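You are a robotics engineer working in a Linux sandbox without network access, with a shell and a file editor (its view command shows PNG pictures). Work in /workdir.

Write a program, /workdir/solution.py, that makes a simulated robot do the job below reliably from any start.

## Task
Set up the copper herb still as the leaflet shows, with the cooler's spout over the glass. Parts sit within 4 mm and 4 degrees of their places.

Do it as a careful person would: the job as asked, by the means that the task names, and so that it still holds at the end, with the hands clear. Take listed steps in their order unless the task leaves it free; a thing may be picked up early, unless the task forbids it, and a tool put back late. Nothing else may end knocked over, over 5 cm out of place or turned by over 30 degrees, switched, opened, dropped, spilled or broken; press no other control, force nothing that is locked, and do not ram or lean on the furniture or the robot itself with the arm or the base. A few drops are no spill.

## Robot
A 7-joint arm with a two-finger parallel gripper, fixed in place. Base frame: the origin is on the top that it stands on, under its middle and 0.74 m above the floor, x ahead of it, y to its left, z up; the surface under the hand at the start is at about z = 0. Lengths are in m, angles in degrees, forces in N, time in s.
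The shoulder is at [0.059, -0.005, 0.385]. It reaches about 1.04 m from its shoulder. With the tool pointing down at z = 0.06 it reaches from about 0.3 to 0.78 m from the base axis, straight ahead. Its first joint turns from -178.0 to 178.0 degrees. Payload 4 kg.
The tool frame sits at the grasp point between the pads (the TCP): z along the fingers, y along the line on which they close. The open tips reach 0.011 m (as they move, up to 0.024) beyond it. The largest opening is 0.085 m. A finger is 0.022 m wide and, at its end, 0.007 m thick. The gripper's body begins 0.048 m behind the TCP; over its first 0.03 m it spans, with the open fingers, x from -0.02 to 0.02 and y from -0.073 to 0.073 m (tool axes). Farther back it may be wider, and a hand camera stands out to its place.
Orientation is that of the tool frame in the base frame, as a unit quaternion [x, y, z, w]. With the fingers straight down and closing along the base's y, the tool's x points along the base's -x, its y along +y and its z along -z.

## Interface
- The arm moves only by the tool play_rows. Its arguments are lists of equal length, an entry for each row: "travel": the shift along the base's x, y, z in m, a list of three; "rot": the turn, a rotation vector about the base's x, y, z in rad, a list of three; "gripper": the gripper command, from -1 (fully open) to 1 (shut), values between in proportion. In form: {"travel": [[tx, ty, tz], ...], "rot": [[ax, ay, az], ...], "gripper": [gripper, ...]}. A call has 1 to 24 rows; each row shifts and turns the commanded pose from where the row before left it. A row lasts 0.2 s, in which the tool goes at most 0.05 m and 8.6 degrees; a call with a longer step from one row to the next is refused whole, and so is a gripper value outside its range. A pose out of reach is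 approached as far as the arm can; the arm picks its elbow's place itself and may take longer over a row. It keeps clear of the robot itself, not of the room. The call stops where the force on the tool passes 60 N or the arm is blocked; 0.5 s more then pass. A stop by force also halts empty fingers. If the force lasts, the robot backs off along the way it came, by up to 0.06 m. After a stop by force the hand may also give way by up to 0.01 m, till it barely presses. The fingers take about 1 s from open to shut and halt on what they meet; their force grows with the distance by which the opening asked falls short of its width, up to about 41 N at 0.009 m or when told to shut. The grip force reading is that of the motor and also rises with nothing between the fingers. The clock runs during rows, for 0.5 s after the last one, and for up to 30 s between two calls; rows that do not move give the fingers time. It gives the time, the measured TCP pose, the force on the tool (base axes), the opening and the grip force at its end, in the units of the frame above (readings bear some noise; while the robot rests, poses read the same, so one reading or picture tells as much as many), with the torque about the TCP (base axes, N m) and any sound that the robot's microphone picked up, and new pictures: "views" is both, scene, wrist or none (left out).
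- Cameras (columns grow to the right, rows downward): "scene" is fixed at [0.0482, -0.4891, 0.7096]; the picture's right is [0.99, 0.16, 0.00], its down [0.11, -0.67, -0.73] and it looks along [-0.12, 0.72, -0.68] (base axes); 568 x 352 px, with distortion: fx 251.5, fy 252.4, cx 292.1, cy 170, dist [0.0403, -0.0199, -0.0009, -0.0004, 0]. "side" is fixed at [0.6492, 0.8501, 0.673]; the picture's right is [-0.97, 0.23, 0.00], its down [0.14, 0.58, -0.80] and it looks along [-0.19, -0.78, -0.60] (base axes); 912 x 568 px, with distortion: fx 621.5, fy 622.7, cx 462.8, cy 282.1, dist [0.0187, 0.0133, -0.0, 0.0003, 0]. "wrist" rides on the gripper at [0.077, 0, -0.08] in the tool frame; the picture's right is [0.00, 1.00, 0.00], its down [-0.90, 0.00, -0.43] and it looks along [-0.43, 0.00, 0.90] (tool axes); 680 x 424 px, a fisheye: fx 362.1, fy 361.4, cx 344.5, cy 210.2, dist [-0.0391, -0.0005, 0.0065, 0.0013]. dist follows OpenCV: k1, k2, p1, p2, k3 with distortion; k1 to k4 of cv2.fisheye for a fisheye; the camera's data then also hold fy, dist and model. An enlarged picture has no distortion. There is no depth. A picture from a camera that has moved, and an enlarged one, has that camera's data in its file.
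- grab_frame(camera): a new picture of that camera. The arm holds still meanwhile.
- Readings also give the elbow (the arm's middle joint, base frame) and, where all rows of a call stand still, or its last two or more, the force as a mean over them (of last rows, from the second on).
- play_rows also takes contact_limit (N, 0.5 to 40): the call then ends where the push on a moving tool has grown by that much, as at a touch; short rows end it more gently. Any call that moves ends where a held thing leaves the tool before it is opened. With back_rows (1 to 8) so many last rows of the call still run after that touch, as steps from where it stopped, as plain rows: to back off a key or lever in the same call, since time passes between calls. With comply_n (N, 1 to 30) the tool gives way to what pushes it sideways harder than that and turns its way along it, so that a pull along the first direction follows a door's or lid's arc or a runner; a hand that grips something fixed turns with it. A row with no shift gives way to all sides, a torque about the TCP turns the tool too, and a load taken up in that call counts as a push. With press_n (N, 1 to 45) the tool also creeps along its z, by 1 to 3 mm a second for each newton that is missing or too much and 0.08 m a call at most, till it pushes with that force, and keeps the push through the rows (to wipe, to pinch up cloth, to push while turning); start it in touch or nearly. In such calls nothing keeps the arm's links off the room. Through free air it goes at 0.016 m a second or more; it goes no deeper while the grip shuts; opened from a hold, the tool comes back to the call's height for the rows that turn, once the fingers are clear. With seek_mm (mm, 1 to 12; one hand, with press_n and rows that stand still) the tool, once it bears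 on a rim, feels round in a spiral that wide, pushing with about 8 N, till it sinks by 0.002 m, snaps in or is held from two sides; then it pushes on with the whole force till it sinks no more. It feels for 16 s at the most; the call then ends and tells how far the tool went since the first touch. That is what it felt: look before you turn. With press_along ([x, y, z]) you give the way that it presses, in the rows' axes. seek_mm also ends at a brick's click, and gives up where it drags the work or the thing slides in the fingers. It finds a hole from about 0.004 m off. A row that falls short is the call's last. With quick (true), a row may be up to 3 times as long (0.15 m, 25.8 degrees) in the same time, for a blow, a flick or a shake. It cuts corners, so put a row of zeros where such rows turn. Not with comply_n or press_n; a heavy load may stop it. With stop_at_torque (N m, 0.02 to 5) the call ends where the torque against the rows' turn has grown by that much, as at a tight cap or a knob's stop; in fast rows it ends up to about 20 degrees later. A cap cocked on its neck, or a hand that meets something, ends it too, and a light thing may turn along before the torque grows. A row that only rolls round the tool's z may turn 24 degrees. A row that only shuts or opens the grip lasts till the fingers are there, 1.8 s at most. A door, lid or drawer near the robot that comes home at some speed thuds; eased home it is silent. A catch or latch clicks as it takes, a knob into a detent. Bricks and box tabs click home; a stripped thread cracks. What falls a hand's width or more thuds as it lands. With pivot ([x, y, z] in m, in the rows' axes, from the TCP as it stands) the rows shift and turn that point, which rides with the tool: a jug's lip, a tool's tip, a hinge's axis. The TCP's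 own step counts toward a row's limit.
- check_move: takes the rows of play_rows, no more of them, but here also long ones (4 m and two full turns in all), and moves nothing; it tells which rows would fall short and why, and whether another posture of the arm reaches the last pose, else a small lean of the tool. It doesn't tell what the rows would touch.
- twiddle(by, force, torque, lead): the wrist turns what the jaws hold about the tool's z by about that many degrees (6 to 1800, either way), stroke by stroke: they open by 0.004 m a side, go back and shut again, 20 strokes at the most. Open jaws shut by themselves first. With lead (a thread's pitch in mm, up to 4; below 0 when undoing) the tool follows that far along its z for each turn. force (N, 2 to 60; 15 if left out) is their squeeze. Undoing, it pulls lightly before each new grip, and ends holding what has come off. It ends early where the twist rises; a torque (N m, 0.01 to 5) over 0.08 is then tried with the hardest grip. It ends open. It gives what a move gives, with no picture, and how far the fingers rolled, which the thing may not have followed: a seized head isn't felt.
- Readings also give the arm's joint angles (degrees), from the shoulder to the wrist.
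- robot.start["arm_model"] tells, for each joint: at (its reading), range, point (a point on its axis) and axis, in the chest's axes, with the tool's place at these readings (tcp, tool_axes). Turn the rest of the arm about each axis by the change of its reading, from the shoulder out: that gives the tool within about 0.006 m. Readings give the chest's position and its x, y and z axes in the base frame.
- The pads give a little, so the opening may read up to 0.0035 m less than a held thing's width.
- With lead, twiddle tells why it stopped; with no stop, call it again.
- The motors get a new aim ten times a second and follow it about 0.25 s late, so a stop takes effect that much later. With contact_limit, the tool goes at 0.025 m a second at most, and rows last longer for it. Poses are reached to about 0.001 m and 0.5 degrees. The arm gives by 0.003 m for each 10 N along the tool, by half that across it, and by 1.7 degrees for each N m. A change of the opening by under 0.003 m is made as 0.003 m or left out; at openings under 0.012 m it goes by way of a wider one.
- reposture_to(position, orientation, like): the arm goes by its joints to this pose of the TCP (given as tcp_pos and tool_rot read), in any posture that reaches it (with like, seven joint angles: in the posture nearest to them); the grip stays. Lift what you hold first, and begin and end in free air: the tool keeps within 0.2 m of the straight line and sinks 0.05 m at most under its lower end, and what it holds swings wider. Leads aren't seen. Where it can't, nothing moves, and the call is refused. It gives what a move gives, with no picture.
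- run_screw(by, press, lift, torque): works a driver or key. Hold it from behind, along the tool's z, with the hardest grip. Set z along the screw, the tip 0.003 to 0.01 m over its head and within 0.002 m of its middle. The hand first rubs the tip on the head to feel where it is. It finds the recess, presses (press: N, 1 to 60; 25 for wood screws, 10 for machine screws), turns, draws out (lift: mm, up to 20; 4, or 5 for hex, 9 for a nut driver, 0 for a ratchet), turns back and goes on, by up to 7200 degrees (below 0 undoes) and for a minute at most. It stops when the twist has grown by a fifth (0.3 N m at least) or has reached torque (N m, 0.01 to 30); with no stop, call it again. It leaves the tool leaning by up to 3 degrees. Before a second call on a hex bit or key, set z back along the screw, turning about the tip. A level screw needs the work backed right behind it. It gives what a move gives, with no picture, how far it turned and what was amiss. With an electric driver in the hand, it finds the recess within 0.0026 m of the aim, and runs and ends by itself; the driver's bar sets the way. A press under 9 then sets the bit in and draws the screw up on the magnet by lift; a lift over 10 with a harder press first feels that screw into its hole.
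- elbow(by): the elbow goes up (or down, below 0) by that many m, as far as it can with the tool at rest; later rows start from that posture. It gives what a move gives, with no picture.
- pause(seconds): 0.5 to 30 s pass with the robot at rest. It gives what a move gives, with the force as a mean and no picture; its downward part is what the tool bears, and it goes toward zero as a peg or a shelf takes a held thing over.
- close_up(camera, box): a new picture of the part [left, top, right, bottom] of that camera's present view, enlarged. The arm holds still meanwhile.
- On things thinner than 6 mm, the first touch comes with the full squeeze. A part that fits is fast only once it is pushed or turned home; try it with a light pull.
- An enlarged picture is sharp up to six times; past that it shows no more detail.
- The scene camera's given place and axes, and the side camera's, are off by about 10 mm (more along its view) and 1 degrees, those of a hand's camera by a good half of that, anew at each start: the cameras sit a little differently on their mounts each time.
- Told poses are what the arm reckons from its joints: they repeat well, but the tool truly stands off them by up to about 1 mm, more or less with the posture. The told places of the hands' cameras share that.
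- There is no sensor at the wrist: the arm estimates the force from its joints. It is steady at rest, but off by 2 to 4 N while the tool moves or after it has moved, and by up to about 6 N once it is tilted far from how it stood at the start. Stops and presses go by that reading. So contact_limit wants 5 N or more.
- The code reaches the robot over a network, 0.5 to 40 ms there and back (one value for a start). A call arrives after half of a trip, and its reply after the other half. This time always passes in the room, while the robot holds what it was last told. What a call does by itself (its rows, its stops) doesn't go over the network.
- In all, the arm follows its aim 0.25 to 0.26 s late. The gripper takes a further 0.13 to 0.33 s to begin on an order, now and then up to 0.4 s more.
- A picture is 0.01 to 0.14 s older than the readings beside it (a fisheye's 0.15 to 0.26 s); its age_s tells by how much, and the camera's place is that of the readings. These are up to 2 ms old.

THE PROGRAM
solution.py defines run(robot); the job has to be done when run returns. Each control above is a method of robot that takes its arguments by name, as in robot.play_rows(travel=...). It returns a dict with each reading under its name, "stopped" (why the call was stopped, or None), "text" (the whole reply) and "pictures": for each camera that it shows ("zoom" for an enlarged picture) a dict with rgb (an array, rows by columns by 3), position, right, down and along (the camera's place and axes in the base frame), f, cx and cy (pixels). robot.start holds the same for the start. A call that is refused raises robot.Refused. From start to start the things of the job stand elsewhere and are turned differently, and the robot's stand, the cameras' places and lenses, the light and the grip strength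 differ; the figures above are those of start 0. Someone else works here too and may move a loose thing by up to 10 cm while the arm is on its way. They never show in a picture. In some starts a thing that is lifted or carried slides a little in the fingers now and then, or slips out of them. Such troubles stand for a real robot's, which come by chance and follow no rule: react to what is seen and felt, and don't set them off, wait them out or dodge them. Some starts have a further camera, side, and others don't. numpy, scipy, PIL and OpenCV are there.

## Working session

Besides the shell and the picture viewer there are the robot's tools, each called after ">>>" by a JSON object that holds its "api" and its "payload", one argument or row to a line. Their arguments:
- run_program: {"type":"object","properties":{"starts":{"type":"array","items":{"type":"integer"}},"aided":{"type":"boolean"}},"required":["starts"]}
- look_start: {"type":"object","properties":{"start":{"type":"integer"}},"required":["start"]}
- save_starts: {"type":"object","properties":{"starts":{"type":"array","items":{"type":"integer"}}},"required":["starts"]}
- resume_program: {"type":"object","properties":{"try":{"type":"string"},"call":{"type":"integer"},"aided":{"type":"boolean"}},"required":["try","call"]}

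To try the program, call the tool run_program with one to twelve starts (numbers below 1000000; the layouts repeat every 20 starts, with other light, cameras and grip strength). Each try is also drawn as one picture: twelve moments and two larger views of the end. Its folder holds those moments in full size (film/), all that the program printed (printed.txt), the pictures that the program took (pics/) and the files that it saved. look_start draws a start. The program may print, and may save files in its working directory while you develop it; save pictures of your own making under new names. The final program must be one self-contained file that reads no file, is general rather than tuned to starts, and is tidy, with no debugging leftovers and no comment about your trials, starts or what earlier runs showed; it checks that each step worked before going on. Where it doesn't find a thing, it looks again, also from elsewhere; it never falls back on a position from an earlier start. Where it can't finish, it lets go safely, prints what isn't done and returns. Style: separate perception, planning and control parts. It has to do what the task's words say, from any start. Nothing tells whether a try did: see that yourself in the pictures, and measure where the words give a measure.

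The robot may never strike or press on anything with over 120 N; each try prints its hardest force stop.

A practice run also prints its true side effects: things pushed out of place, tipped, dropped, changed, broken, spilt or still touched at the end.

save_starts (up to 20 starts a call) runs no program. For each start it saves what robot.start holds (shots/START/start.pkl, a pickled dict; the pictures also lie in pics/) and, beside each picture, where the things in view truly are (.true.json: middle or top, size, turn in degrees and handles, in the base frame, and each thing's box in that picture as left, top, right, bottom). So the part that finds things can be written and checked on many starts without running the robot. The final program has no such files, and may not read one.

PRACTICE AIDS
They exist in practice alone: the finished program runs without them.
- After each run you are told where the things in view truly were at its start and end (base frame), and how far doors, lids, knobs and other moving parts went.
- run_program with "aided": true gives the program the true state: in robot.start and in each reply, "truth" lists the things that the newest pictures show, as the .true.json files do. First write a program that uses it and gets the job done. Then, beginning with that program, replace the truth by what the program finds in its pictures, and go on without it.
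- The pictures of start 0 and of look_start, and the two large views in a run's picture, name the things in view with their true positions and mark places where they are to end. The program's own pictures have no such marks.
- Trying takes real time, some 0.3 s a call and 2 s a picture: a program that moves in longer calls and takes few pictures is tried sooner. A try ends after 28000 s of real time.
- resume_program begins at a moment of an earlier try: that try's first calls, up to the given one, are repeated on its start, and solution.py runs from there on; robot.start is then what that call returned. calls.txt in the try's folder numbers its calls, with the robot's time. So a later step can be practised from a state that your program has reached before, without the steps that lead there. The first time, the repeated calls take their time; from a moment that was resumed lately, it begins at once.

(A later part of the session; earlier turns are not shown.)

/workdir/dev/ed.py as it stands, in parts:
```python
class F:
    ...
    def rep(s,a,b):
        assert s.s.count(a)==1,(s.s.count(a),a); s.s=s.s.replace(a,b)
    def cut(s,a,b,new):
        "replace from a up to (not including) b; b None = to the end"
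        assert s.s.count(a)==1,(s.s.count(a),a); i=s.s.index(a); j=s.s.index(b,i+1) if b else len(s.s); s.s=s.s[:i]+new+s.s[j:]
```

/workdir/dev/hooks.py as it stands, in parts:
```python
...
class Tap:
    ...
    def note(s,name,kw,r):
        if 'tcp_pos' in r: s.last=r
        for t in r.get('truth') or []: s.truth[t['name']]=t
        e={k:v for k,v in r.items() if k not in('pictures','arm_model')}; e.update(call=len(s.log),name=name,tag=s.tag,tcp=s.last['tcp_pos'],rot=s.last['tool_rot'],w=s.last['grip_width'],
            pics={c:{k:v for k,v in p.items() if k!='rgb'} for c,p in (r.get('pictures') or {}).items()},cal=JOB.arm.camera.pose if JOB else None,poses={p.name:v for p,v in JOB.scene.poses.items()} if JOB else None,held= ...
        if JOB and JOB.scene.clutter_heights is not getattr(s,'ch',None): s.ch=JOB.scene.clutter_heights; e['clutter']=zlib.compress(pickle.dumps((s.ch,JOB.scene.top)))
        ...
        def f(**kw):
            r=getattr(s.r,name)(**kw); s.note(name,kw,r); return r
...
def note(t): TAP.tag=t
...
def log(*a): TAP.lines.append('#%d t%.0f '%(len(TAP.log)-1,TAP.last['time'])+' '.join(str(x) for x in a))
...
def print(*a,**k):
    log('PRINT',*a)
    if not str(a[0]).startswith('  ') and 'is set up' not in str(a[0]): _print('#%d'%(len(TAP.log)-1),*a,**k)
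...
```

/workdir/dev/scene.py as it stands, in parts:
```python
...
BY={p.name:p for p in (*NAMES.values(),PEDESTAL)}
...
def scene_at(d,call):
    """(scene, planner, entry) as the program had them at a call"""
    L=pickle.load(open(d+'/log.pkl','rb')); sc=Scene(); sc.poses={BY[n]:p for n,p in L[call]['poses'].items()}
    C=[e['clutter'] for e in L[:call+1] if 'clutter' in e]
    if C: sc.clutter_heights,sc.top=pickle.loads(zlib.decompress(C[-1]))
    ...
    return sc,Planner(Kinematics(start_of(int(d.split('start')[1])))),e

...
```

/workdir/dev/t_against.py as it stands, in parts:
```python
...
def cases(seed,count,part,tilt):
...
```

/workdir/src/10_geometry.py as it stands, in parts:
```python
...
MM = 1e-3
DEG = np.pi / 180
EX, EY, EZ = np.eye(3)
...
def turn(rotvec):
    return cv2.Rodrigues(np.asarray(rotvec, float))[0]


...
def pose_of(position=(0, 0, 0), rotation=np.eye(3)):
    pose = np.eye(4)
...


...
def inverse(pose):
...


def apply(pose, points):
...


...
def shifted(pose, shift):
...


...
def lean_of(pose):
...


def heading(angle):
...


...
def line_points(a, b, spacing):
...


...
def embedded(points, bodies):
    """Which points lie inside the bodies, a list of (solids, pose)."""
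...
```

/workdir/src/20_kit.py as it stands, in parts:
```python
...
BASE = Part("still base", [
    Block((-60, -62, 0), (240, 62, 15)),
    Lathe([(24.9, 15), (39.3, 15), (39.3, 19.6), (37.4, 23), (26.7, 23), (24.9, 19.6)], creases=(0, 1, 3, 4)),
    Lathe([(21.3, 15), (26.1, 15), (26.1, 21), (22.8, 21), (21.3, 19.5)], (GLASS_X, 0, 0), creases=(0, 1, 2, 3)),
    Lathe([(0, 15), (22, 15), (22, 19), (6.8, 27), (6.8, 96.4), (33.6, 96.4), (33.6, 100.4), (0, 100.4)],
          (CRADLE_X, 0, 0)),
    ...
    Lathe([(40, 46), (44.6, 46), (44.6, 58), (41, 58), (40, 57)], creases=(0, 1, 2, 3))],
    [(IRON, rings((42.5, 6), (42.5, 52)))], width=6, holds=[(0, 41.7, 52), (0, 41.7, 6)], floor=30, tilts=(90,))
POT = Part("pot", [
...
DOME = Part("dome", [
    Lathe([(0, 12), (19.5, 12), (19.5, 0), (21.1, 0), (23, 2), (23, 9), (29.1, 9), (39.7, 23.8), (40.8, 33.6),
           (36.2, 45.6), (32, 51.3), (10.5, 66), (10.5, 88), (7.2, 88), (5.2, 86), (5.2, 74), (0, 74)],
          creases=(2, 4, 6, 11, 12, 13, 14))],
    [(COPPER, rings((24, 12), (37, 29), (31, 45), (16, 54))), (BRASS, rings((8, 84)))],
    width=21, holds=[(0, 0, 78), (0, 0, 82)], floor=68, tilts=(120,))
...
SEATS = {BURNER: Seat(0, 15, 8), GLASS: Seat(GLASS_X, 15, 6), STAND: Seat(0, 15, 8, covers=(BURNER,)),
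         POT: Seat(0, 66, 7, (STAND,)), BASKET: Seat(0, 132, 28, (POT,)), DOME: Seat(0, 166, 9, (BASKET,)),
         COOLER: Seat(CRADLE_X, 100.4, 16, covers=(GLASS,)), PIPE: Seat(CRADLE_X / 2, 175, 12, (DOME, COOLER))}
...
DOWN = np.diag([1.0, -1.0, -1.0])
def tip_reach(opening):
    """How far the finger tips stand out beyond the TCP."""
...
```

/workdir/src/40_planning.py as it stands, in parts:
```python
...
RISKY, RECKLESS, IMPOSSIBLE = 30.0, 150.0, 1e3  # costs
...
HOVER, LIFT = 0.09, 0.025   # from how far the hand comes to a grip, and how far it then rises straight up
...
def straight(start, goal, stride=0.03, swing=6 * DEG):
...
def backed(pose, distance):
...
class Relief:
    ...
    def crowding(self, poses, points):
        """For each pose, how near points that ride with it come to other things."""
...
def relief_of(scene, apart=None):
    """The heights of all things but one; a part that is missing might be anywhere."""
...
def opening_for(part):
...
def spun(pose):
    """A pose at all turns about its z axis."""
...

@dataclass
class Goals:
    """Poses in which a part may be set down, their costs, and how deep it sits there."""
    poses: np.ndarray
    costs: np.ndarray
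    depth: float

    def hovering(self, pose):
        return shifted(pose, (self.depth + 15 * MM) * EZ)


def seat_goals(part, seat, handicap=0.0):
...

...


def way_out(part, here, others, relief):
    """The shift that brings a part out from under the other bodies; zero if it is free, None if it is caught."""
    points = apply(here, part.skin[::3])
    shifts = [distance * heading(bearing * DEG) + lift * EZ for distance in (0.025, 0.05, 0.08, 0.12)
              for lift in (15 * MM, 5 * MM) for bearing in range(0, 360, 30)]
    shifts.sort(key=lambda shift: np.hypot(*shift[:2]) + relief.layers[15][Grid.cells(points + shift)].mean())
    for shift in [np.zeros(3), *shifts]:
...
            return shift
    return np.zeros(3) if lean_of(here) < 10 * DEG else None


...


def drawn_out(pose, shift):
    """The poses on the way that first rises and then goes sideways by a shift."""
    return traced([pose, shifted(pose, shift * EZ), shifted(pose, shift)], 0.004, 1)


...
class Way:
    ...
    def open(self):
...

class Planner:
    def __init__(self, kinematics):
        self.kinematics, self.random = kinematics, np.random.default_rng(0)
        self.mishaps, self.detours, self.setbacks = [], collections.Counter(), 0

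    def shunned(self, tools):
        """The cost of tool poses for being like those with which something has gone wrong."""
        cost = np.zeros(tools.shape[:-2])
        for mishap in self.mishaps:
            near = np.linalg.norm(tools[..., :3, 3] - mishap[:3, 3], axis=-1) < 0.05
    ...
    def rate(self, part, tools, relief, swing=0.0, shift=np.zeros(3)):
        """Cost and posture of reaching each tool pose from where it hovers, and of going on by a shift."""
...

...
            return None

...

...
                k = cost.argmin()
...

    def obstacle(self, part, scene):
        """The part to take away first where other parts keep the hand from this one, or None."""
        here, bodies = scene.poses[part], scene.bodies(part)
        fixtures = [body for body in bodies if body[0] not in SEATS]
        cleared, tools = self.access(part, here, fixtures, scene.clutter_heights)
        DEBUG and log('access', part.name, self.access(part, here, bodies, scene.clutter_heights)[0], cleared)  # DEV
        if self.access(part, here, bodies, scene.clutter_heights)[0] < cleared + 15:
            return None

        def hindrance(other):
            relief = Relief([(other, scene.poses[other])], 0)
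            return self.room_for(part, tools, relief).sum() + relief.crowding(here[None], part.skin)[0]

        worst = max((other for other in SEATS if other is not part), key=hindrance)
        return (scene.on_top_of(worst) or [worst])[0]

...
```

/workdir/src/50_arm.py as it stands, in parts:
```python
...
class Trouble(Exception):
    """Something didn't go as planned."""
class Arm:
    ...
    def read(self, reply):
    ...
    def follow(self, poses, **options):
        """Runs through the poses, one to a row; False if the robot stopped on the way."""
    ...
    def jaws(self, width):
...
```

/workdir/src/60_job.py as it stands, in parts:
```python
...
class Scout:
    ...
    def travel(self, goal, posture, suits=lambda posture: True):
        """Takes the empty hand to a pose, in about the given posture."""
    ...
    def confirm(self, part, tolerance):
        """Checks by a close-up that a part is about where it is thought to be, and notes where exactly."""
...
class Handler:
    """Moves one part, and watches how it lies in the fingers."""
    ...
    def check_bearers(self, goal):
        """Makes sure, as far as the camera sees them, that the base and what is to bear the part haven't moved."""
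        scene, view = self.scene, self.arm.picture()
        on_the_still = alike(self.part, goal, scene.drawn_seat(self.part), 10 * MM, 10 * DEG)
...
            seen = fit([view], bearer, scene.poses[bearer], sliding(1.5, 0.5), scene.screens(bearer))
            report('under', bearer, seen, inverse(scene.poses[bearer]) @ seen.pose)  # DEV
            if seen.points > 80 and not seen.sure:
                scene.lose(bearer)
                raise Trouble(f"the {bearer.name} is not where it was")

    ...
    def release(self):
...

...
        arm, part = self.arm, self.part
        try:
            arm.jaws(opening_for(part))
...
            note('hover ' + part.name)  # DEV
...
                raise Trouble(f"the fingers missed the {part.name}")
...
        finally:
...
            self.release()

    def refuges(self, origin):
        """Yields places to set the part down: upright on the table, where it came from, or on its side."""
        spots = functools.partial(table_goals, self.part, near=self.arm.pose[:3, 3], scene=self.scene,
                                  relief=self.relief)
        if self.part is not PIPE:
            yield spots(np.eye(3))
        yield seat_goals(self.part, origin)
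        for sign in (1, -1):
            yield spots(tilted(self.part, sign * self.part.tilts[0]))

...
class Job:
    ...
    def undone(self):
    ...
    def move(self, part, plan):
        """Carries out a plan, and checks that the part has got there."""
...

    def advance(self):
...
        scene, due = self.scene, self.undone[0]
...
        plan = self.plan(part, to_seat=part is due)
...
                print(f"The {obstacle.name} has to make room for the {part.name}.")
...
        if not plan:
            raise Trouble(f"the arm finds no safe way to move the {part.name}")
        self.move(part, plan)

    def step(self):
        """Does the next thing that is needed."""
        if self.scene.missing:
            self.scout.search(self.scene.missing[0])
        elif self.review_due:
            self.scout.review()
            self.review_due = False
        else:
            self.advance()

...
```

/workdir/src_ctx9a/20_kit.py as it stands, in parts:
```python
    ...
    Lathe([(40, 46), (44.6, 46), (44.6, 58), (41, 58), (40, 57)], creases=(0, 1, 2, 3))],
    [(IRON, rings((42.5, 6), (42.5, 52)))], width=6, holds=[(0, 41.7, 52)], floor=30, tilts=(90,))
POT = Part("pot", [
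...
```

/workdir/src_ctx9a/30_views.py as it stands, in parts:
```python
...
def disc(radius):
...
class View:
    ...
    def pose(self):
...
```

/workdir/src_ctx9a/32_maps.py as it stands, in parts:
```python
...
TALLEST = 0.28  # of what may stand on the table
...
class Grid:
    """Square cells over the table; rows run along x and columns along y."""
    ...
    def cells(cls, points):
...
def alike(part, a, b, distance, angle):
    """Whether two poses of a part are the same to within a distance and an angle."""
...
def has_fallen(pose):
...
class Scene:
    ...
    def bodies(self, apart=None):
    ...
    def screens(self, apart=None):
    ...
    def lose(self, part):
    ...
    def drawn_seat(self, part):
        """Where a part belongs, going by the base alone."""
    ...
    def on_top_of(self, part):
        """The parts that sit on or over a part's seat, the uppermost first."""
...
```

```bash
cd /workdir && grep -n 'on_the_still' src/60_job.py; PYTHONPATH=dev python - <<'EOF'
from ed import F
with F('src/60_job.py') as f:
    f.rep('''        on_the_still = alike(self.part, goal, scene.drawn_seat(self.part), 10 * MM, 10 * DEG)
        for bearer in (BASE, *SEATS[self.part].bearers * on_the_still):
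''','''        on_the_still = alike(self.part, goal, scene.drawn_seat(self.part), 10 * MM, 10 * DEG)
        for bearer in (BASE, *SEATS[self.part].bearers) if on_the_still else (BASE,):
''')
    f.rep('''    def refuges(self, origin):''','''    def drag(self, drag):
        """Draws the lying part over the table under the open finger tips; afterwards it has to be found anew."""
        arm, part = self.arm, self.part
        try:
            arm.jaws(opening_for(part))
            self.scout.travel(backed(self.scene.poses[part] @ drag.grip, HOVER), drag.posture)
            note('hover ' + part.name)  # DEV
            tool = self.scout.confirm(part, 3).pose @ drag.grip
            arm.move(straight(arm.pose, backed(tool, 8 * MM), 0.005), contact_limit=10)
            if arm.follow(straight(arm.pose, backed(tool, -8 * MM), 0.0015), contact_limit=6):
                raise Trouble(f"the fingers missed the {part.name}")
            pressed = backed(arm.pose, -1.5 * MM)
            note('drag ' + part.name)  # DEV
            log('drag', part.name, (arm.pose[:3, 3] - tool[:3, 3]) / MM, drag.shift / MM)  # DEV
            arm.follow([pressed, *straight(pressed, shifted(pressed, drag.shift), 0.004)], contact_limit=20)
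            self.scene.poses[part] = arm.pose @ inverse(drag.grip)
        finally:
            self.scene.lose(part)
            self.release()

    def refuges(self, origin):''')
    f.cut('''    def advance(self):''','''    def step(self):''','''    def advance(self):
        """Moves the part whose turn it is; one that is hemmed in is first drawn clear, or given room."""
        scene, due = self.scene, self.undone[0]
        part, self.hemmed_in = self.hemmed_in or (scene.on_top_of(due) or [due])[0], None
        plan = self.plan(part, to_seat=part is due)
        if not plan or plan.cost > 2 * RISKY:
            if drag := self.planner.drag(part, scene):
                print(f"The {part.name} has to be drawn clear.")
                return Handler(self.scout, part).drag(drag)
            if obstacle := self.planner.obstacle(part, scene):
                print(f"The {obstacle.name} has to make room for the {part.name}.")
                self.hemmed_in, part, plan = part, obstacle, self.plan(obstacle, to_seat=False)
        if not plan:
            raise Trouble(f"the arm finds no safe way to move the {part.name}")
        self.move(part, plan)

''')
with F('src/20_kit.py') as f:
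    f.rep("width=6, holds=[(0, 41.7, 52)], floor=30","width=6, holds=[(0, 41.7, 52), (0, 41.7, 6)], floor=30")
with F('src/40_planning.py') as f:
    f.cut('''def way_out(part, here, others, relief):''','''def drawn_out(''','''def unhindered(points, corners, others):
    """Whether points can be shifted by way of the corners without going into the other bodies."""
    path = np.vstack([line_points(a, b, 4 * MM) for a, b in zip([0 * EZ, *corners], corners)])
    return embedded(points + path[:, None], others).sum(axis=1).max() <= embedded(points, others).sum() + 3


def way_out(part, here, others, relief):
    """The shift that brings a part out from under the other bodies; zero if it is free, None if it is caught."""
    points = apply(here, part.skin[::3])
    shifts = [distance * heading(bearing * DEG) + lift * EZ for distance in (0.025, 0.05, 0.08, 0.12)
              for lift in (15 * MM, 5 * MM) for bearing in range(0, 360, 30)]
    shifts.sort(key=lambda shift: np.hypot(*shift[:2]) + relief.layers[15][Grid.cells(points + shift)].mean())
    for shift in [np.zeros(3), *shifts]:
        if unhindered(points, [shift * EZ, shift, shift + TALLEST * EZ], others):
            return shift
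    return np.zeros(3) if lean_of(here) < 10 * DEG else None


def astride(points, opening):
    """Yields tool poses at which both open finger tips come to rest on a cloud, with its crest between them."""
    crest = points[points[:, 2] > points[:, 2].max() - 2 * MM].mean(axis=0)
    for lean in np.radians([0, -15, 15, -30, 30]):
        for tool in spun(pose_of(crest * (1, 1, 0.5), DOWN)) @ pose_of(rotation=turn(lean * EY)):
            x, y, z = apply(inverse(tool), points).T
            depths = [z[(np.abs(x) < 11 * MM) & (side * y > opening / 2)].min(initial=1) for side in (1, -1)]
            if max(depths) < 1 and np.ptp(depths) < 3 * MM:
                yield backed(tool, tip_reach(opening) - np.mean(depths))


''')
    f.rep('''class Planner:
''','''@dataclass
class Drag:
    """How a lying part is drawn clear: the tool's pose in its frame, the posture over it, and the shift."""
    grip: np.ndarray
    posture: np.ndarray
    shift: np.ndarray
    cost: float


class Planner:
''')
    f.rep('''    def obstacle(self, part, scene):''','''    def drag(self, part, scene):
        """The best way to draw a lying part to where it is easier to grip, or None."""
        here, relief, inland = scene.poses[part], relief_of(scene, part), cv2.erode(scene.top, disc(4))
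        points, drags = apply(here, part.skin), []
        tools = np.array(list(astride(points, opening_for(part))))
        if not (has_fallen(here) and len(tools)):
            return None

        def access(shift):
            return self.access(part, shifted(here, shift), scene.bodies(part), scene.clutter_heights)[0]

        for distance, bearing in itertools.product((0.04, 0.08), range(0, 360, 30)):
            shift = distance * heading(bearing * DEG)
            if inland[Grid.cells(points + shift)].all() and unhindered(points[::3], [shift], scene.screens(part)):
                cost, joints = self.rate(part, tools, relief, shift=shift)
                cost += 10 * (1 + tools[:, 2, 2]) + relief.crowding(shifted(here, shift)[None], part.skin[::3])
                k = cost.argmin()
                drags.append(Drag(inverse(here) @ tools[k], joints[k], shift, cost[k]))
        drags = sorted(drags, key=lambda drag: drag.cost)[:8]
        for drag in drags:
            drag.cost += access(drag.shift)
        best = min(drags, key=lambda drag: drag.cost, default=None)
        return best if best and best.cost < min(access(0) - 15, RECKLESS) else None

    def obstacle(self, part, scene):''')
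EOF
./mk.sh dev; cat > /tmp/t.py <<'EOF'
import sys; A=sys.argv[1:]; __name__='x'
exec(open('/workdir/dev/t_against.py').read())
if A[0]=='dome':
    sc,P,e=scene_at('/workdir/runs/035_start133',573); t0=time.time(); g=P.drag(DOME,sc)
    print('133:',g and (g.cost,g.shift,(sc.poses[DOME]@g.grip)[:3,2:].T),time.time()-t0)
part=BY[A[0]]; out=[]
for sc,P in cases(1,30,part,float(A[1])):
    b=sc.bodies(part); a=P.access(part,sc.poses[part],b,sc.clutter_heights)[0]
    if a>60:
        g=P.drag(part,sc); s='%.0f'%g.cost if g else 'NONE'
        if not g and P.access(part,sc.poses[part],[x for x in b if x[0] not in SEATS],sc.clutter_heights)[0]<60: s='clear'
        out.append(s)
print(A[0],' '.join(out))
EOF
(timeout 500 python /tmp/t.py pot 118 > /tmp/a.txt 2>&1 &); timeout 500 python /tmp/t.py dome 120; timeout 100 python dev/t_against.py 1 30 'pot stand:90'; cat /tmp/a.txt
```

```text
230:        on_the_still = alike(self.part, goal, scene.drawn_seat(self.part), 10 * MM, 10 * DEG)
231:        for bearer in (BASE, *SEATS[self.part].bearers * on_the_still):
2365 solution.py
133: None 7.561258316040039
dome NONE NONE clear clear NONE NONE clear NONE NONE clear clear NONE NONE NONE clear NONE NONE NONE
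pot stand:90       easy 28 risky 0 none 2 | after clearing: risky 0 none 0 28s
pot NONE NONE clear NONE clear clear NONE NONE clear NONE clear clear
```

```bash
cd /workdir && wc -l src/*.py && cat src/40_planning.py
```

```text
   263 src/10_geometry.py
   154 src/20_kit.py
   155 src/30_views.py
   206 src/31_fitting.py
   362 src/32_maps.py
   655 src/40_planning.py
    84 src/50_arm.py
   438 src/60_job.py
  2317 total


# ======================================================================================
# Planning: postures, free room, routes and grips
# ======================================================================================

RISKY, RECKLESS, IMPOSSIBLE = 30.0, 150.0, 1e3  # costs
SAFE, CEILING = 0.33, 0.42  # heights of the TCP: above all clutter, and the highest of any way
HOVER, LIFT = 0.09, 0.025   # from how far the hand comes to a grip, and how far it then rises straight up


def polar_of(pose):
    """A tool pose as (radius, bearing, height, twist against the bearing, lean about x, lean about y)."""
    x, y, z = pose[:3, 3] - SHOULDER
    *_, qz, qw = Rotation.from_matrix(pose[:3, :3] @ DOWN).as_quat()
    bearing, azimuth = np.arctan2(y, x), 2 * np.arctan2(qz, qw)
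    lean = rotvec_of(turn(-azimuth * EZ) @ pose[:3, :3] @ DOWN)
    return np.array([np.hypot(x, y), bearing, z, wrap(azimuth - bearing), lean[0], lean[1]])


def polar_pose(radius, bearing, height, twist, lean_x=0.0, lean_y=0.0):
    return pose_of(SHOULDER + radius * heading(bearing) + height * EZ,
                   turn((bearing + twist) * EZ) @ turn((lean_x, lean_y, 0)) @ DOWN)


def between(start, goal, count):
    """So many poses on the straight way to a goal, without the first."""
    shift, spin = goal[:3, 3] - start[:3, 3], rotvec_of(goal[:3, :3] @ start[:3, :3].T)
    return [pose_of(start[:3, 3] + share * shift, turn(share * spin) @ start[:3, :3])
            for share in np.arange(1, count + 1) / count]


def straight(start, goal, stride=0.03, swing=6 * DEG):
    return between(start, goal, max(1, int(np.ceil(np.max(np.divide(gap_between(start, goal), (stride, swing)))))))


def backed(pose, distance):
    return shifted(pose, -distance * pose[:3, 2])


class Kinematics:
    """The arm's joints, from its model; all methods work on stacks of postures and poses."""

    def __init__(self, start):
        model = start["arm_model"]
        chest = pose_of(start["chest position"], np.transpose(start["chest axes"]))
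        self.home = np.radians(model["at"])
        self.low, self.high = np.radians(model["range"]).T
        self.points, self.axes = apply(chest, model["point"]), unit(np.array(model["axis"]) @ chest[:3, :3].T)
        self.tool = chest @ pose_of(model["tcp"], Rotation.from_matrix(np.transpose(model["tool_axes"])).as_matrix())
        self.twists = np.zeros((7, 4, 4))
        self.twists[:, :3, :3] = np.cross(np.eye(3), self.axes[:, None])
        self.twists[:, :3, 3] = np.cross(self.points, self.axes)

    def forward(self, joints):
        """The tool's poses, and the points and axes of the joints."""
        angle = (joints - self.home)[..., None, None]
        frames = np.eye(4) + np.sin(angle) * self.twists + (1 - np.cos(angle)) * (self.twists @ self.twists)
        for k in range(1, 7):
            frames[:, k] = frames[:, k - 1] @ frames[:, k]
        points = (frames[..., :3, :3] @ self.points[..., None])[..., 0] + frames[..., :3, 3]
        return frames[:, -1] @ self.tool, points, (frames[..., :3, :3] @ self.axes[..., None])[..., 0]

    def approach(self, joints, goals, rounds, free=np.ones(7)):
        """Least joint motion toward the goals, as the robot makes it; also the distance that is left."""
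        for _ in range(rounds):
            tools, points, axes = self.forward(joints)
            spin = Rotation.from_matrix(goals[:, :3, :3] @ tools[:, :3, :3].swapaxes(1, 2)).as_rotvec()
            error = np.hstack([goals[:, :3, 3] - tools[:, :3, 3], 0.3 * spin])
            rates = np.concatenate([np.cross(axes, tools[:, None, :3, 3] - points), 0.3 * axes], -1) * free[:, None]
            step = (rates @ np.linalg.solve(rates.swapaxes(1, 2) @ rates + 1e-4 * np.eye(6), error[..., None]))[..., 0]
            step /= np.maximum(1, np.abs(step).max(axis=1, keepdims=True) / 0.4)
            joints = np.clip(joints + step, self.low, self.high)
            miss = np.linalg.norm(error, axis=1)
            if miss.max() < 1 * MM:
                break
        return joints, miss

    def postures(self, goals, relief, swing=0.0):
        """Elbow-up postures for the goals, and their strain."""
        polar = np.array([polar_of(goal) for goal in goals])
        seeds = np.tile([0, 0.6, swing, 1.5, 0, 1.0, 0], (len(goals), 1))
        seeds[:, 0], seeds[:, 6] = polar[:, 1], polar[:, 3]
        joints, miss = self.approach(seeds, np.array(goals), 16, free=np.arange(7) != 2)
        return joints, self.strain(joints, miss, relief)

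    def strain(self, joints, miss, relief):
        """How near the postures come to a joint's stop, the stretched arm, the straight wrist or other things."""
        room = np.minimum(joints - self.low, self.high - joints)
        room[:, 3] = np.minimum(room[:, 3] + 2 * DEG, joints[:, 3] - 12 * DEG)
        room = np.column_stack([room, np.maximum(np.abs(joints[:, 5]) - 5 * DEG, 2 * DEG)])
        cost, least = 3 * np.sum(np.maximum(1 - room / (25 * DEG), 0) ** 2, axis=1), room.min(axis=1)
        elbows, wrists = self.forward(joints)[1][:, [3, 5]].swapaxes(0, 1)
        cost += 5 * (joints[:, 5] < 0) + RISKY * (least < 5 * DEG) + relief.brushing(np.linspace(elbows, wrists, 9))
        return cost + IMPOSSIBLE * ((miss > 2 * MM) | (least < 1.5 * DEG))

    def rehearse_all(self, joints, ways, relief):
        """The postures at the ends of equally long ways, and the worst strain on each."""
        worst = np.zeros(len(joints))
        for poses in np.swapaxes(ways, 0, 1):
            joints, miss = self.approach(joints, poses, 5)
            worst = np.maximum(worst, self.strain(joints, miss, relief))
        return joints, worst

    def rehearse(self, joints, way, relief):
        ends, worst = self.rehearse_all(joints[None], [way], relief)
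        return ends[0], worst[0]

    def paced(self, start, joints, poses):
        """The poses, with more between them where a joint would have to turn fast."""
        rows = [start]
        for pose in poses:
            before, joints = joints, self.approach(joints[None], pose[None], 5)[0][0]
            count = max(len(straight(rows[-1], pose, 0.048, 8.4 * DEG)), np.abs(joints - before).max() / (9 * DEG))
            rows += between(rows[-1], pose, int(np.ceil(count)))
        return rows[1:]

    def similar(self, first, second):
        """Whether two postures have about the same elbow and wrist."""
        elbows = self.forward(np.array([first, second]))[1][:, 3]
        return np.linalg.norm(elbows[0] - elbows[1]) < 0.08 and np.abs(first - second)[4:].max() < 25 * DEG


class Relief:
    """How high things stand over each spot of the table."""
    PENALTIES = {-8: 40.0, -4: 30.0, 0: 30.0, 1: 12.0, 2: 4.0, 4: 1.5, 7: 0.5}  # by the number of cells between
    LINK_PENALTIES = {5: RISKY, 10: RISKY, 15: 4.0}                             # by the cells from a link's axis

    def __init__(self, bodies, clutter):
        self.solid = Grid.heights(bodies) + np.float32(1 * MM)
        heights = np.maximum(self.solid, clutter)
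        self.layers = {cells: (cv2.dilate if cells > 0 else cv2.erode)(heights, disc(abs(cells)))
                       for cells in (*self.PENALTIES, *self.LINK_PENALTIES)}

    @staticmethod
    def footprint(poses, points):
        points = placed(poses, points)
        return Grid.cells(points), points[..., 2]

    def crowding(self, poses, points):
        """For each pose, how near points that ride with it come to other things."""
        cells, z = self.footprint(poses, points)
        cost = IMPOSSIBLE * (z < self.solid[cells]).any(axis=1)
        for margin, penalty in self.PENALTIES.items():
            cost = cost + penalty * np.log1p((z < self.layers[margin][cells]).sum(axis=1) / 5) / 2
        return cost

    def brushing(self, axis):
        """For each posture, how near a link comes to other things; the first index runs along the link."""
        cells, z = Grid.cells(axis), axis[..., 2]
        cost = 3.0 * (self.layers[10][cells] >= WALL).any(axis=0)
        for margin, penalty in self.LINK_PENALTIES.items():
            cost += penalty * (z - margin * Grid.CELL < np.minimum(self.layers[margin][cells], TALLEST)).any(axis=0)
        return cost

    def lacking(self, poses, points, margin):
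        """By how much each pose has to rise to pass over everything with a margin of so many cells."""
        cells, z = self.footprint(poses, points)
        return np.maximum(self.layers[margin][cells] + 0.8 * margin * Grid.CELL - z, 0).max(axis=1)


def relief_of(scene, apart=None):
    """The heights of all things but one; a part that is missing might be anywhere."""
    return Relief(scene.bodies(apart), np.maximum(scene.clutter_heights, np.float32(0.14 if scene.missing else 0)))


@functools.lru_cache(maxsize=None)
def hand_points(opening):
    return np.vstack([solid.surface(12 * MM if solid.bound < 0.1 else 25 * MM) for solid in hand_solids(opening)])


def sweep_line(start, twist, goal, count=None):
    """Level poses on an arc round the robot; twist is the reading of the last joint at the start."""
    first, last = polar_of(start), polar_of(goal)
    first[3] = twist + wrap(first[3] - twist)
    first[2] = last[2] = min(first[2], last[2])
    change = last - first
    length = np.hypot(change[0], change[1] * max(first[0], last[0]))
    swing = np.hypot(change[1] + change[3], np.linalg.norm(change[4:]))
    count = count or int(max(length / 0.015, swing / (6 * DEG))) + 2
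    return np.array([polar_pose(*(first + share * change)) for share in np.linspace(0, 1, count)])


def bent(line, first, second):
    """A line pushed aside by so much after one and two thirds of its length."""
    aside = np.interp(np.linspace(0, 3, len(line)), range(4), (0, first, second, 0))
    poses = line.copy()
    poses[:, :3, 3] += np.outer(aside, np.cross(EZ, unit(line[-1, :3, 3] - line[0, :3, 3])))
    return poses


def raised(line, start, goal, lift):
    """The corners of a way from start to goal along a line that is raised by at least the lifts."""
    lift = np.minimum(ndimage.maximum_filter1d(lift, 3), np.maximum(CEILING - line[:, 2, 3], 0))
    lift[[0, -1]] = np.maximum(lift[[0, -1]], np.array([start[2, 3], goal[2, 3]]) - line[0, 2, 3])
    steps = np.abs(np.subtract.outer(np.arange(len(line)), np.arange(len(line))))
    poses = line.copy()
    poses[:, 2, 3] += np.max(lift - 0.03 * steps, axis=1)
    return [start, *poses, goal]


def traced(corners, stride, swing):
    """Poses along the corners, without the first, at most a stride and a swing apart."""
    poses = [corners[0]]
    for corner, following in zip(corners[1:], [*corners[2:], None]):
        if following is not None and np.all(np.less(gap_between(poses[-1], following), (stride, swing))):
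            continue
        poses += straight(poses[-1], corner, stride, swing)
    return poses[1:]


def opening_for(part):
    return min(part.width + 24 * MM, WIDEST)


def spun(pose):
    """A pose at all turns about its z axis."""
    return np.array([pose @ upright(0, 0, 0, yaw) for yaw in np.arange(0, 360, 15) * DEG])


def grip_at(part, hold, pitch, side, roll, depth, aside=0.0):
    """The tool's pose in the part's frame, pitched about the closing line.

    The hold lies a depth behind the finger tips, and aside from the middle of the pads.
    """
    on_leg = abs(hold[0]) > 0.06
    rotation = turn((on_leg + 1 - side) * np.pi / 2 * EZ) @ DOWN @ turn(pitch * EY)
    rotation = turn(roll * unit(np.subtract(PIPE_PATH[6], PIPE_PATH[5]))) @ rotation
    return pose_of(hold - rotation @ (aside, 0, tip_reach(part.width) - depth), rotation)


def usual_grips(part):
    """Yields (tool pose, cost) of deep grips from above."""
    sides, tip = (1, -1) if part in (STAND, PIPE) else (1,), tip_reach(part.width)
    for pitch, side in itertools.product(np.radians([0, -12, 12, -24, 24, -34, 34, -44, 44, -54, 54, 64]), sides):
        for roll in np.radians([-42, -25, 25, 42]) if part is PIPE else (0,):
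            tool = grip_at(part, part.holds[0], pitch - side * (part is PIPE) * PIPE_SLOPE * DEG, side, roll, 14 * MM)
            lowest = apply(tool, [(-11 * MM, 0, tip), (11 * MM, 0, tip)])[:, 2].min()
            yield shifted(tool, max(part.floor - lowest, 0) * EZ), (pitch / 0.5) ** 2 + 2 * roll ** 2


def other_grips(part):
    """Yields (tool pose, cost) of grips from all sides, shallow ones too, for a part that lies awkwardly."""
    sides = (1, -1) if part in (STAND, PIPE) else (1,)
    pinches = ((14, 0, 0), (9, 0, 1), (4.5, 0, 3), (3.5, 7.5, 4), (3.5, -7.5, 4))
    for hold, side, (depth, aside, cost) in itertools.product(part.holds, sides, pinches):
        if part is PIPE and abs(hold[0]) < 0.06:
            rolls = (-94, 94) if aside else (-105, -94, -80, -60, -40, 0, 40, 60, 80, 94, 105)
            angles = [(pitch - side * PIPE_SLOPE, roll, abs(pitch) / 15)
                      for pitch in range(-54, 55, 18) for roll in rolls]
        else:
            angles = [(pitch, 0, 4 * (part is PIPE)) for pitch in range(-165, 166, 15)]
        for pitch, roll, extra in angles:
            yield grip_at(part, hold, pitch * DEG, side, roll * DEG, depth * MM, aside * MM), cost + extra


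def hand_fits(part, tool):
    """Whether the hand can get to a grip, shut and open again with only its pads touching the part."""
    points = apply(inverse(tool), part.skin)
    stages = [(0, part.width + 5 * MM)] + [(back, part.width + 16 * MM) for back in (0, 0.012, 0.03)]
    return not any(solid.inside(points + back * EZ).any() for back, opening in stages for solid in hand_solids(opening))


def unseen(part, tool):
    """The share of the cooler's spout, or of the pipe, that the camera can't see in a grip."""
    points, camera = along(SPOUT_PATH if part is COOLER else PIPE_PATH), tool @ Camera.NOMINAL
    _, down, ahead = apply(inverse(camera), points).T
    screens = [(part.solids, np.eye(4)), (hand_solids(part.width)[:-4], tool)]
    fronts = points + 8 * MM * unit(camera[:3, 3] - points)
    return np.mean(hidden(fronts, camera[:3, 3], screens) | (np.abs(down) > 0.6 * ahead))


@functools.lru_cache(maxsize=None)
def grips_on(part, usual):
    """The tool's poses in the part's frame, and their costs."""
    grips = list(usual_grips(part) if usual else other_grips(part))
    if part is COOLER:
        grips = [(spin @ tool, cost) for tool, cost in grips for spin in spun(np.eye(4))]
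    tools, costs = zip(*(grip for grip in grips if usual or hand_fits(part, grip[0])))
    blind = np.array([0.0 if part.round else unseen(part, tool) for tool in tools])
    costs = costs + 8 * blind + (60 if part is PIPE else 20) * np.maximum(blind - 0.7, 0)
    return np.array(tools), costs - costs.min()


@dataclass
class Goals:
    """Poses in which a part may be set down, their costs, and how deep it sits there."""
< truncated lines 298-426 >
...matics, np.random.default_rng(0)
        self.mishaps, self.detours, self.setbacks = [], collections.Counter(), 0

    def shunned(self, tools):
        """The cost of tool poses for being like those with which something has gone wrong."""
        cost = np.zeros(tools.shape[:-2])
        for mishap in self.mishaps:
            near = np.linalg.norm(tools[..., :3, 3] - mishap[:3, 3], axis=-1) < 0.05
            cost += 5 * near * np.exp(-2 * np.sum((tools - mishap)[..., :3, :3] ** 2, axis=(-1, -2)))
        return cost

    def passage(self, start, joints, goal, relief):
        """A way for the empty hand, as high as the arm allows."""
        line, ways = sweep_line(start, joints[6], goal), []
        lift = relief.lacking(line, hand_points(WIDEST), 7)
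        for level in (SAFE, 0.25, 0.15):
            poses = traced(raised(line, start, goal, np.maximum(lift, level - line[:, 2, 3])), 0.045, 8 * DEG)
            ways.append(Way(poses, *self.kinematics.rehearse(joints, poses, relief)))
            if ways[-1].easy:
                break
        return min(ways, key=lambda way: way.strain)

    def carry(self, part, held, start, joints, goals, goal, relief):
        """A low, slow way for a held part to over its goal, round other things rather than over them."""
        points = np.vstack([hand_points(part.width), apply(held, part.skin[::3])])
        above, place = goals.hovering(goal) @ inverse(held), goal @ inverse(held)
        line, routes, ways = sweep_line(start, joints[6], above), [], []
        for detour in itertools.product((0, -0.06, 0.06, -0.13, 0.13), repeat=2):
            poses = bent(line, *detour)
            lift = relief.lacking(poses, points, 4)
            corners = np.array(raised(poses, start, above, lift))
            steps = np.linalg.norm(np.diff(corners[:, :3, 3], axis=0), axis=1)
            if np.max(lift + line[:, 2, 3]) < CEILING + 0.01:
                routes.append((steps @ (0.04 + corners[1:, 2, 3] - line[0, 2, 3]), corners))
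        for _, corners in sorted(routes, key=lambda entry: entry[0])[:5]:
            whole = traced(corners, 0.045, 8 * DEG) + straight(above, place) + straight(place, backed(place, 0.08))
            ways.append(Way(traced(corners, 0.018, 6 * DEG), *self.kinematics.rehearse(joints, whole, relief)))
            if ways[-1].easy:
                break
        return min(ways, key=lambda way: way.strain, default=Way([], joints, IMPOSSIBLE))

    @staticmethod
    def room_for(part, tools, relief):
        """The cost of what stands near the hand as it comes to each tool pose, grips and leaves."""
        stages = [(0, part.width)] + [(back, opening_for(part)) for back in (0, HOVER / 2, HOVER)]
        return np.max([relief.crowding(tools @ pose_of(-back * EZ), hand_points(opening))
                       for back, opening in stages], axis=0)

    def rate(self, part, tools, relief, swing=0.0, shift=np.zeros(3)):
        """Cost and posture of reaching each tool pose from where it hovers, and of going on by a shift."""
        cost, joints = np.full(tools.shape[:-2], IMPOSSIBLE), np.zeros((*tools.shape[:-2], 7))
        able = tools[..., 2, 2] < 0.3
        if able.any():
            joints[able], cost[able] = self.kinematics.postures(tools[able] @ pose_of(-HOVER * EZ), relief, swing)
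            cost[able] += self.kinematics.strain(*self.kinematics.approach(joints[able], tools[able], 6), relief)
        able = cost < IMPOSSIBLE
        if able.any():
            onward = [relief.crowding(pose_of(share * shift) @ tools[able], hand_points(part.width))
                      for share in (0.5, 1) if shift.any()]
            cost[able] += np.max([self.room_for(part, tools[able], relief), *onward], axis=0)
        return cost + self.shunned(tools), joints

    def trial(self, part, plan, posture, relief):
        """The worst strain of carrying out a plan from a posture over the part."""
        lifted = shifted(plan.pick, plan.way_out + LIFT * EZ)
        joints, strain = self.kinematics.rehearse(posture, traced([plan.hover, plan.pick, lifted], 0.03, 1), relief)
        return max(strain, self.carry(part, inverse(plan.grip), lifted, joints, plan.goals, plan.goal, relief).strain)

    def pairings(self, part, here, shift, goals, usual, relief, joints_now, swing):
        """Yields likely plans with the elbow swung out by an angle, the best first."""
        grips, grip_cost = grips_on(part, usual)
        heres = spun(here) if part.round else here[None]
        pick_cost, joints = self.rate(part, heres @ grips[:, None], relief, swing, shift)
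        pick_cost += grip_cost[:, None] + 0.05 * np.abs(joints[..., 6] - joints_now[6])
        likely = np.argsort(pick_cost.min(axis=1))[:4000 // len(goals.poses)]
        likely = likely[pick_cost[likely].min(axis=1) < IMPOSSIBLE]
        grips, pick_cost, joints = grips[likely], pick_cost[likely], joints[likely]
        place_cost, ends = self.rate(part, goals.poses @ grips[:, None], relief, swing)
        total = pick_cost[:, :, None] + (place_cost + goals.costs)[:, None]
        total += 0.2 * np.abs(joints[:, :, None, 6] - ends[:, None, :, 6])
        order = np.argsort(total, axis=None)[:np.sum(total < IMPOSSIBLE)]
        if not len(order):
            return
        grip, first, last = np.unravel_index(np.r_[order[:150], order[150::len(order) // 150 + 1]], total.shape)
        lines = [sweep_line(shifted(heres[i] @ grips[k], shift + LIFT * EZ), joints[k, i, 6],
                            goals.hovering(goals.poses[j]) @ grips[k], 20) for k, i, j in zip(grip, first, last)]
        cost = total[grip, first, last] + self.kinematics.rehearse_all(joints[grip, first], lines, relief)[1]
        tried = np.zeros(len(cost))
        while (cost + tried).min() < IMPOSSIBLE:
            n = (cost + tried).argmin()
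            k, i, j = grip[n], first[n], last[n]
            yield Plan(heres[i], grips[k], joints[k, i], shift, goals, goals.poses[j], cost[n])
            tried += (grip == k) * (1.0 * (first == i) + 1.0 * (last == j))
            tried[n] = IMPOSSIBLE

    def transfer(self, part, here, shift, goals, usual, relief, joints_now):
        """The best plan to move a part from here, by way of a shift, to one of the goals; or None."""
        plans = []
        for swing in (0.0, -0.6, 0.6, -1.2, 1.2):
            for plan in itertools.islice(self.pairings(part, here, shift, goals, usual, relief, joints_now, swing), 8):
                way_up = self.passage(plan.hover, plan.posture, gate_of(plan.hover), relief)
                strain = max(way_up.strain, self.trial(part, plan, plan.posture, relief))
                plan.cost += strain
                plans.append(plan)
                if strain < RISKY:
                    break
            if any(plan.cost < goals.costs.min() + (15 if usual else 20) for plan in plans):
                break
        return min((plan for plan in plans if plan.cost < IMPOSSIBLE), key=lambda plan: plan.cost, default=None)

    def stopovers(self, part, rotation, onward, scene, relief):
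        """Spots to lay a part down on, each at the cost of getting it from there to the onward goals."""
        goals = table_goals(part, rotation, scene.poses[part][:3, 3], scene, relief, 15 * (1 + self.detours[part]))
        grips, cost = grips_on(part, False)
        clear = placed(goals.poses[0] @ grips, hand_points(part.width))[..., 2].min(axis=1) > 1 * MM
        grips = grips[clear]
        cost = cost[clear] + np.min([np.min(self.rate(part, end.poses @ grips[:, None], relief)[0] + end.costs, axis=1)
                                     for end in onward], axis=0, initial=IMPOSSIBLE)
        best = np.argsort(cost)[:50]
        goals.costs += np.min(self.rate(part, goals.poses @ grips[best, None], relief)[0] + cost[best, None], axis=0,
                              initial=IMPOSSIBLE)
        return goals

    def next_move(self, part, scene, joints_now, to_seat):
        """A plan that takes a part to its seat if it can, or else to where it is easier to take; or None."""
        here, relief, plans = scene.poses[part], relief_of(scene, part), []
        shift = way_out(part, here, scene.screens(part), relief)
        if shift is None:
            return None

        def worth_trying(cost):
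            return cost + 10 < min((plan.cost for plan in plans), default=IMPOSSIBLE)

        def consider(goals):
            for usual, handicap in ((True, 0), (False, 6)):
                if worth_trying(goals.costs.min() + handicap):
                    plan = self.transfer(part, here, shift, goals, usual, relief, joints_now)
                    if plan:
                        plan.cost += handicap
                        plans.append(plan)

        onward = sorted(upright_goals(part, scene, relief, to_seat), key=lambda goals: goals.costs.min())
        for goals in onward:
            consider(goals)
        on_its_side = [(tilted(part, sign * part.tilts[0]), 30) for sign in (1, -1)]
        for rotation, cost in (*on_its_side, (here[:3, :3], 60)):
            if has_fallen(here) and worth_trying(cost):
                consider(self.stopovers(part, rotation, onward, scene, relief))
        best = min(plans, key=lambda plan: plan.cost, default=None)
        self.detours[part] += bool(best) and has_fallen(best.goal)
        return best

    def access(self, part, here, bodies, clutter):
        """The least cost of gripping a part among the bodies and taking it out, and that grip's tool poses."""
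        relief, (grips, cost) = Relief(bodies, clutter), grips_on(part, False)
        shift = way_out(part, here, [(body.solids, pose) for body, pose in bodies], relief)
        if shift is None:
            return IMPOSSIBLE, None
        tools = (spun(here) if part.round else here[None]) @ grips[:, None]
        costs = self.rate(part, tools, relief, shift=shift)[0] + cost[:, None]
        best = tools.reshape(-1, 4, 4)[costs.argmin()]
        return min(costs.min(), IMPOSSIBLE), np.array([best, shifted(best, shift)])

    def drag(self, part, scene):
        """The best way to draw a lying part to where it is easier to grip, or None."""
        here, relief, inland = scene.poses[part], relief_of(scene, part), cv2.erode(scene.top, disc(4))
        points, drags = apply(here, part.skin), []
        tools = np.array(list(astride(points, opening_for(part))))
        if not (has_fallen(here) and len(tools)):
            return None

        def access(shift):
            return self.access(part, shifted(here, shift), scene.bodies(part), scene.clutter_heights)[0]

        for distance, bearing in itertools.product((0.04, 0.08), range(0, 360, 30)):
            shift = distance * heading(bearing * DEG)
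            if inland[Grid.cells(points + shift)].all() and unhindered(points[::3], [shift], scene.screens(part)):
                cost, joints = self.rate(part, tools, relief, shift=shift)
                cost += 10 * (1 + tools[:, 2, 2]) + relief.crowding(shifted(here, shift)[None], part.skin[::3])
                k = cost.argmin()
                drags.append(Drag(inverse(here) @ tools[k], joints[k], shift, cost[k]))
        drags = sorted(drags, key=lambda drag: drag.cost)[:8]
        for drag in drags:
            drag.cost += access(drag.shift)
        best = min(drags, key=lambda drag: drag.cost, default=None)
        return best if best and best.cost < min(access(0) - 15, RECKLESS) else None

    def obstacle(self, part, scene):
        """The part to take away first where other parts keep the hand from this one, or None."""
        here, bodies = scene.poses[part], scene.bodies(part)
        fixtures = [body for body in bodies if body[0] not in SEATS]
        cleared, tools = self.access(part, here, fixtures, scene.clutter_heights)
        DEBUG and log('access', part.name, self.access(part, here, bodies, scene.clutter_heights)[0], cleared)  # DEV
        if self.access(part, here, bodies, scene.clutter_heights)[0] < cleared + 15:
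            return None

        def hindrance(other):
            relief = Relief([(other, scene.poses[other])], 0)
            return self.room_for(part, tools, relief).sum() + relief.crowding(here[None], part.skin)[0]

        worst = max((other for other in SEATS if other is not part), key=hindrance)
        return (scene.on_top_of(worst) or [worst])[0]

    def delivery(self, part, held, start, joints, goals, relief, planned=None):
        """(goal, way) for a part as it lies in the hand now, or None; the planned goal is tried first."""
        places = goals.poses @ inverse(held)
        lines = [sweep_line(start, joints[6], goals.hovering(place), 20) for place in places]
        ends, cost = self.kinematics.rehearse_all(np.tile(joints, (len(lines), 1)), lines, relief)
        room = self.room_for(part, pose_of(3 * MM * EZ) @ places, relief)
        cost = np.minimum(cost, 2 * RISKY) + room + goals.costs + 0.3 * np.abs(ends - joints).sum(axis=1)
        if planned is not None:
            cost -= 5 * np.isclose(goals.poses, planned).all(axis=(1, 2))
        options = []
        for k in [k for k in np.argsort(cost) if cost[k] < IMPOSSIBLE / 2][:10]:
            options.append((goals.poses[k], self.carry(part, held, start, joints, goals, goals.poses[k], relief)))
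            if options[-1][1].easy:
                break
        return min((option for option in options if option[1].open), key=lambda option: option[1].strain, default=None)

    def lookout(self, point, distance, relief, joints_now, seen_from=(), screens=(), slant=30 * DEG):
        """A pose and posture from which the camera has a clear view of a point, unlike the views so far."""
        tools, ranges = [], []
        for azimuth, pitch, factor in itertools.product(
                np.arange(0, 360, 20) * DEG, np.radians([-20, 0, 20, 40, 55, 70]), (1, 1.25, 1.6)):
            rotation = turn(azimuth * EZ) @ DOWN @ turn(pitch * EY)
            ahead = apply(Camera.NOMINAL, factor * distance * unit(np.array([0, -0.1, 1])))
            tools.append(pose_of(point - rotation @ ahead, rotation))
            ranges.append(factor)
        tools = np.array(tools)
        joints, cost = self.kinematics.postures(tools, relief)
        eyes = (tools @ Camera.NOMINAL)[:, :3, 3]
        sights = unit(eyes - point)
        cost += IMPOSSIBLE * (relief.lacking(tools, hand_points(WIDEST), 7) > 0) + 4 * np.array(ranges)
        cost += 0.3 * np.abs(joints[:, 6] - joints_now[6]) + 4 * (np.arccos(sights[:, 2]) - slant) ** 2
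        for earlier in seen_from:
            cost += 6 * np.maximum(1 - np.linalg.norm(sights - unit(earlier - point), axis=1) / 0.9, 0)
        for k in np.flatnonzero(cost < IMPOSSIBLE):
            cost[k] += 10 * hidden(point + 0.015 * np.array([EX, -EX, EY, -EY, EZ]), eyes[k], screens).mean()
        best = np.argmin(cost + self.random.uniform(0, min(self.setbacks, 4), len(cost)))
        return (tools[best], joints[best]) if cost[best] < IMPOSSIBLE else None
```

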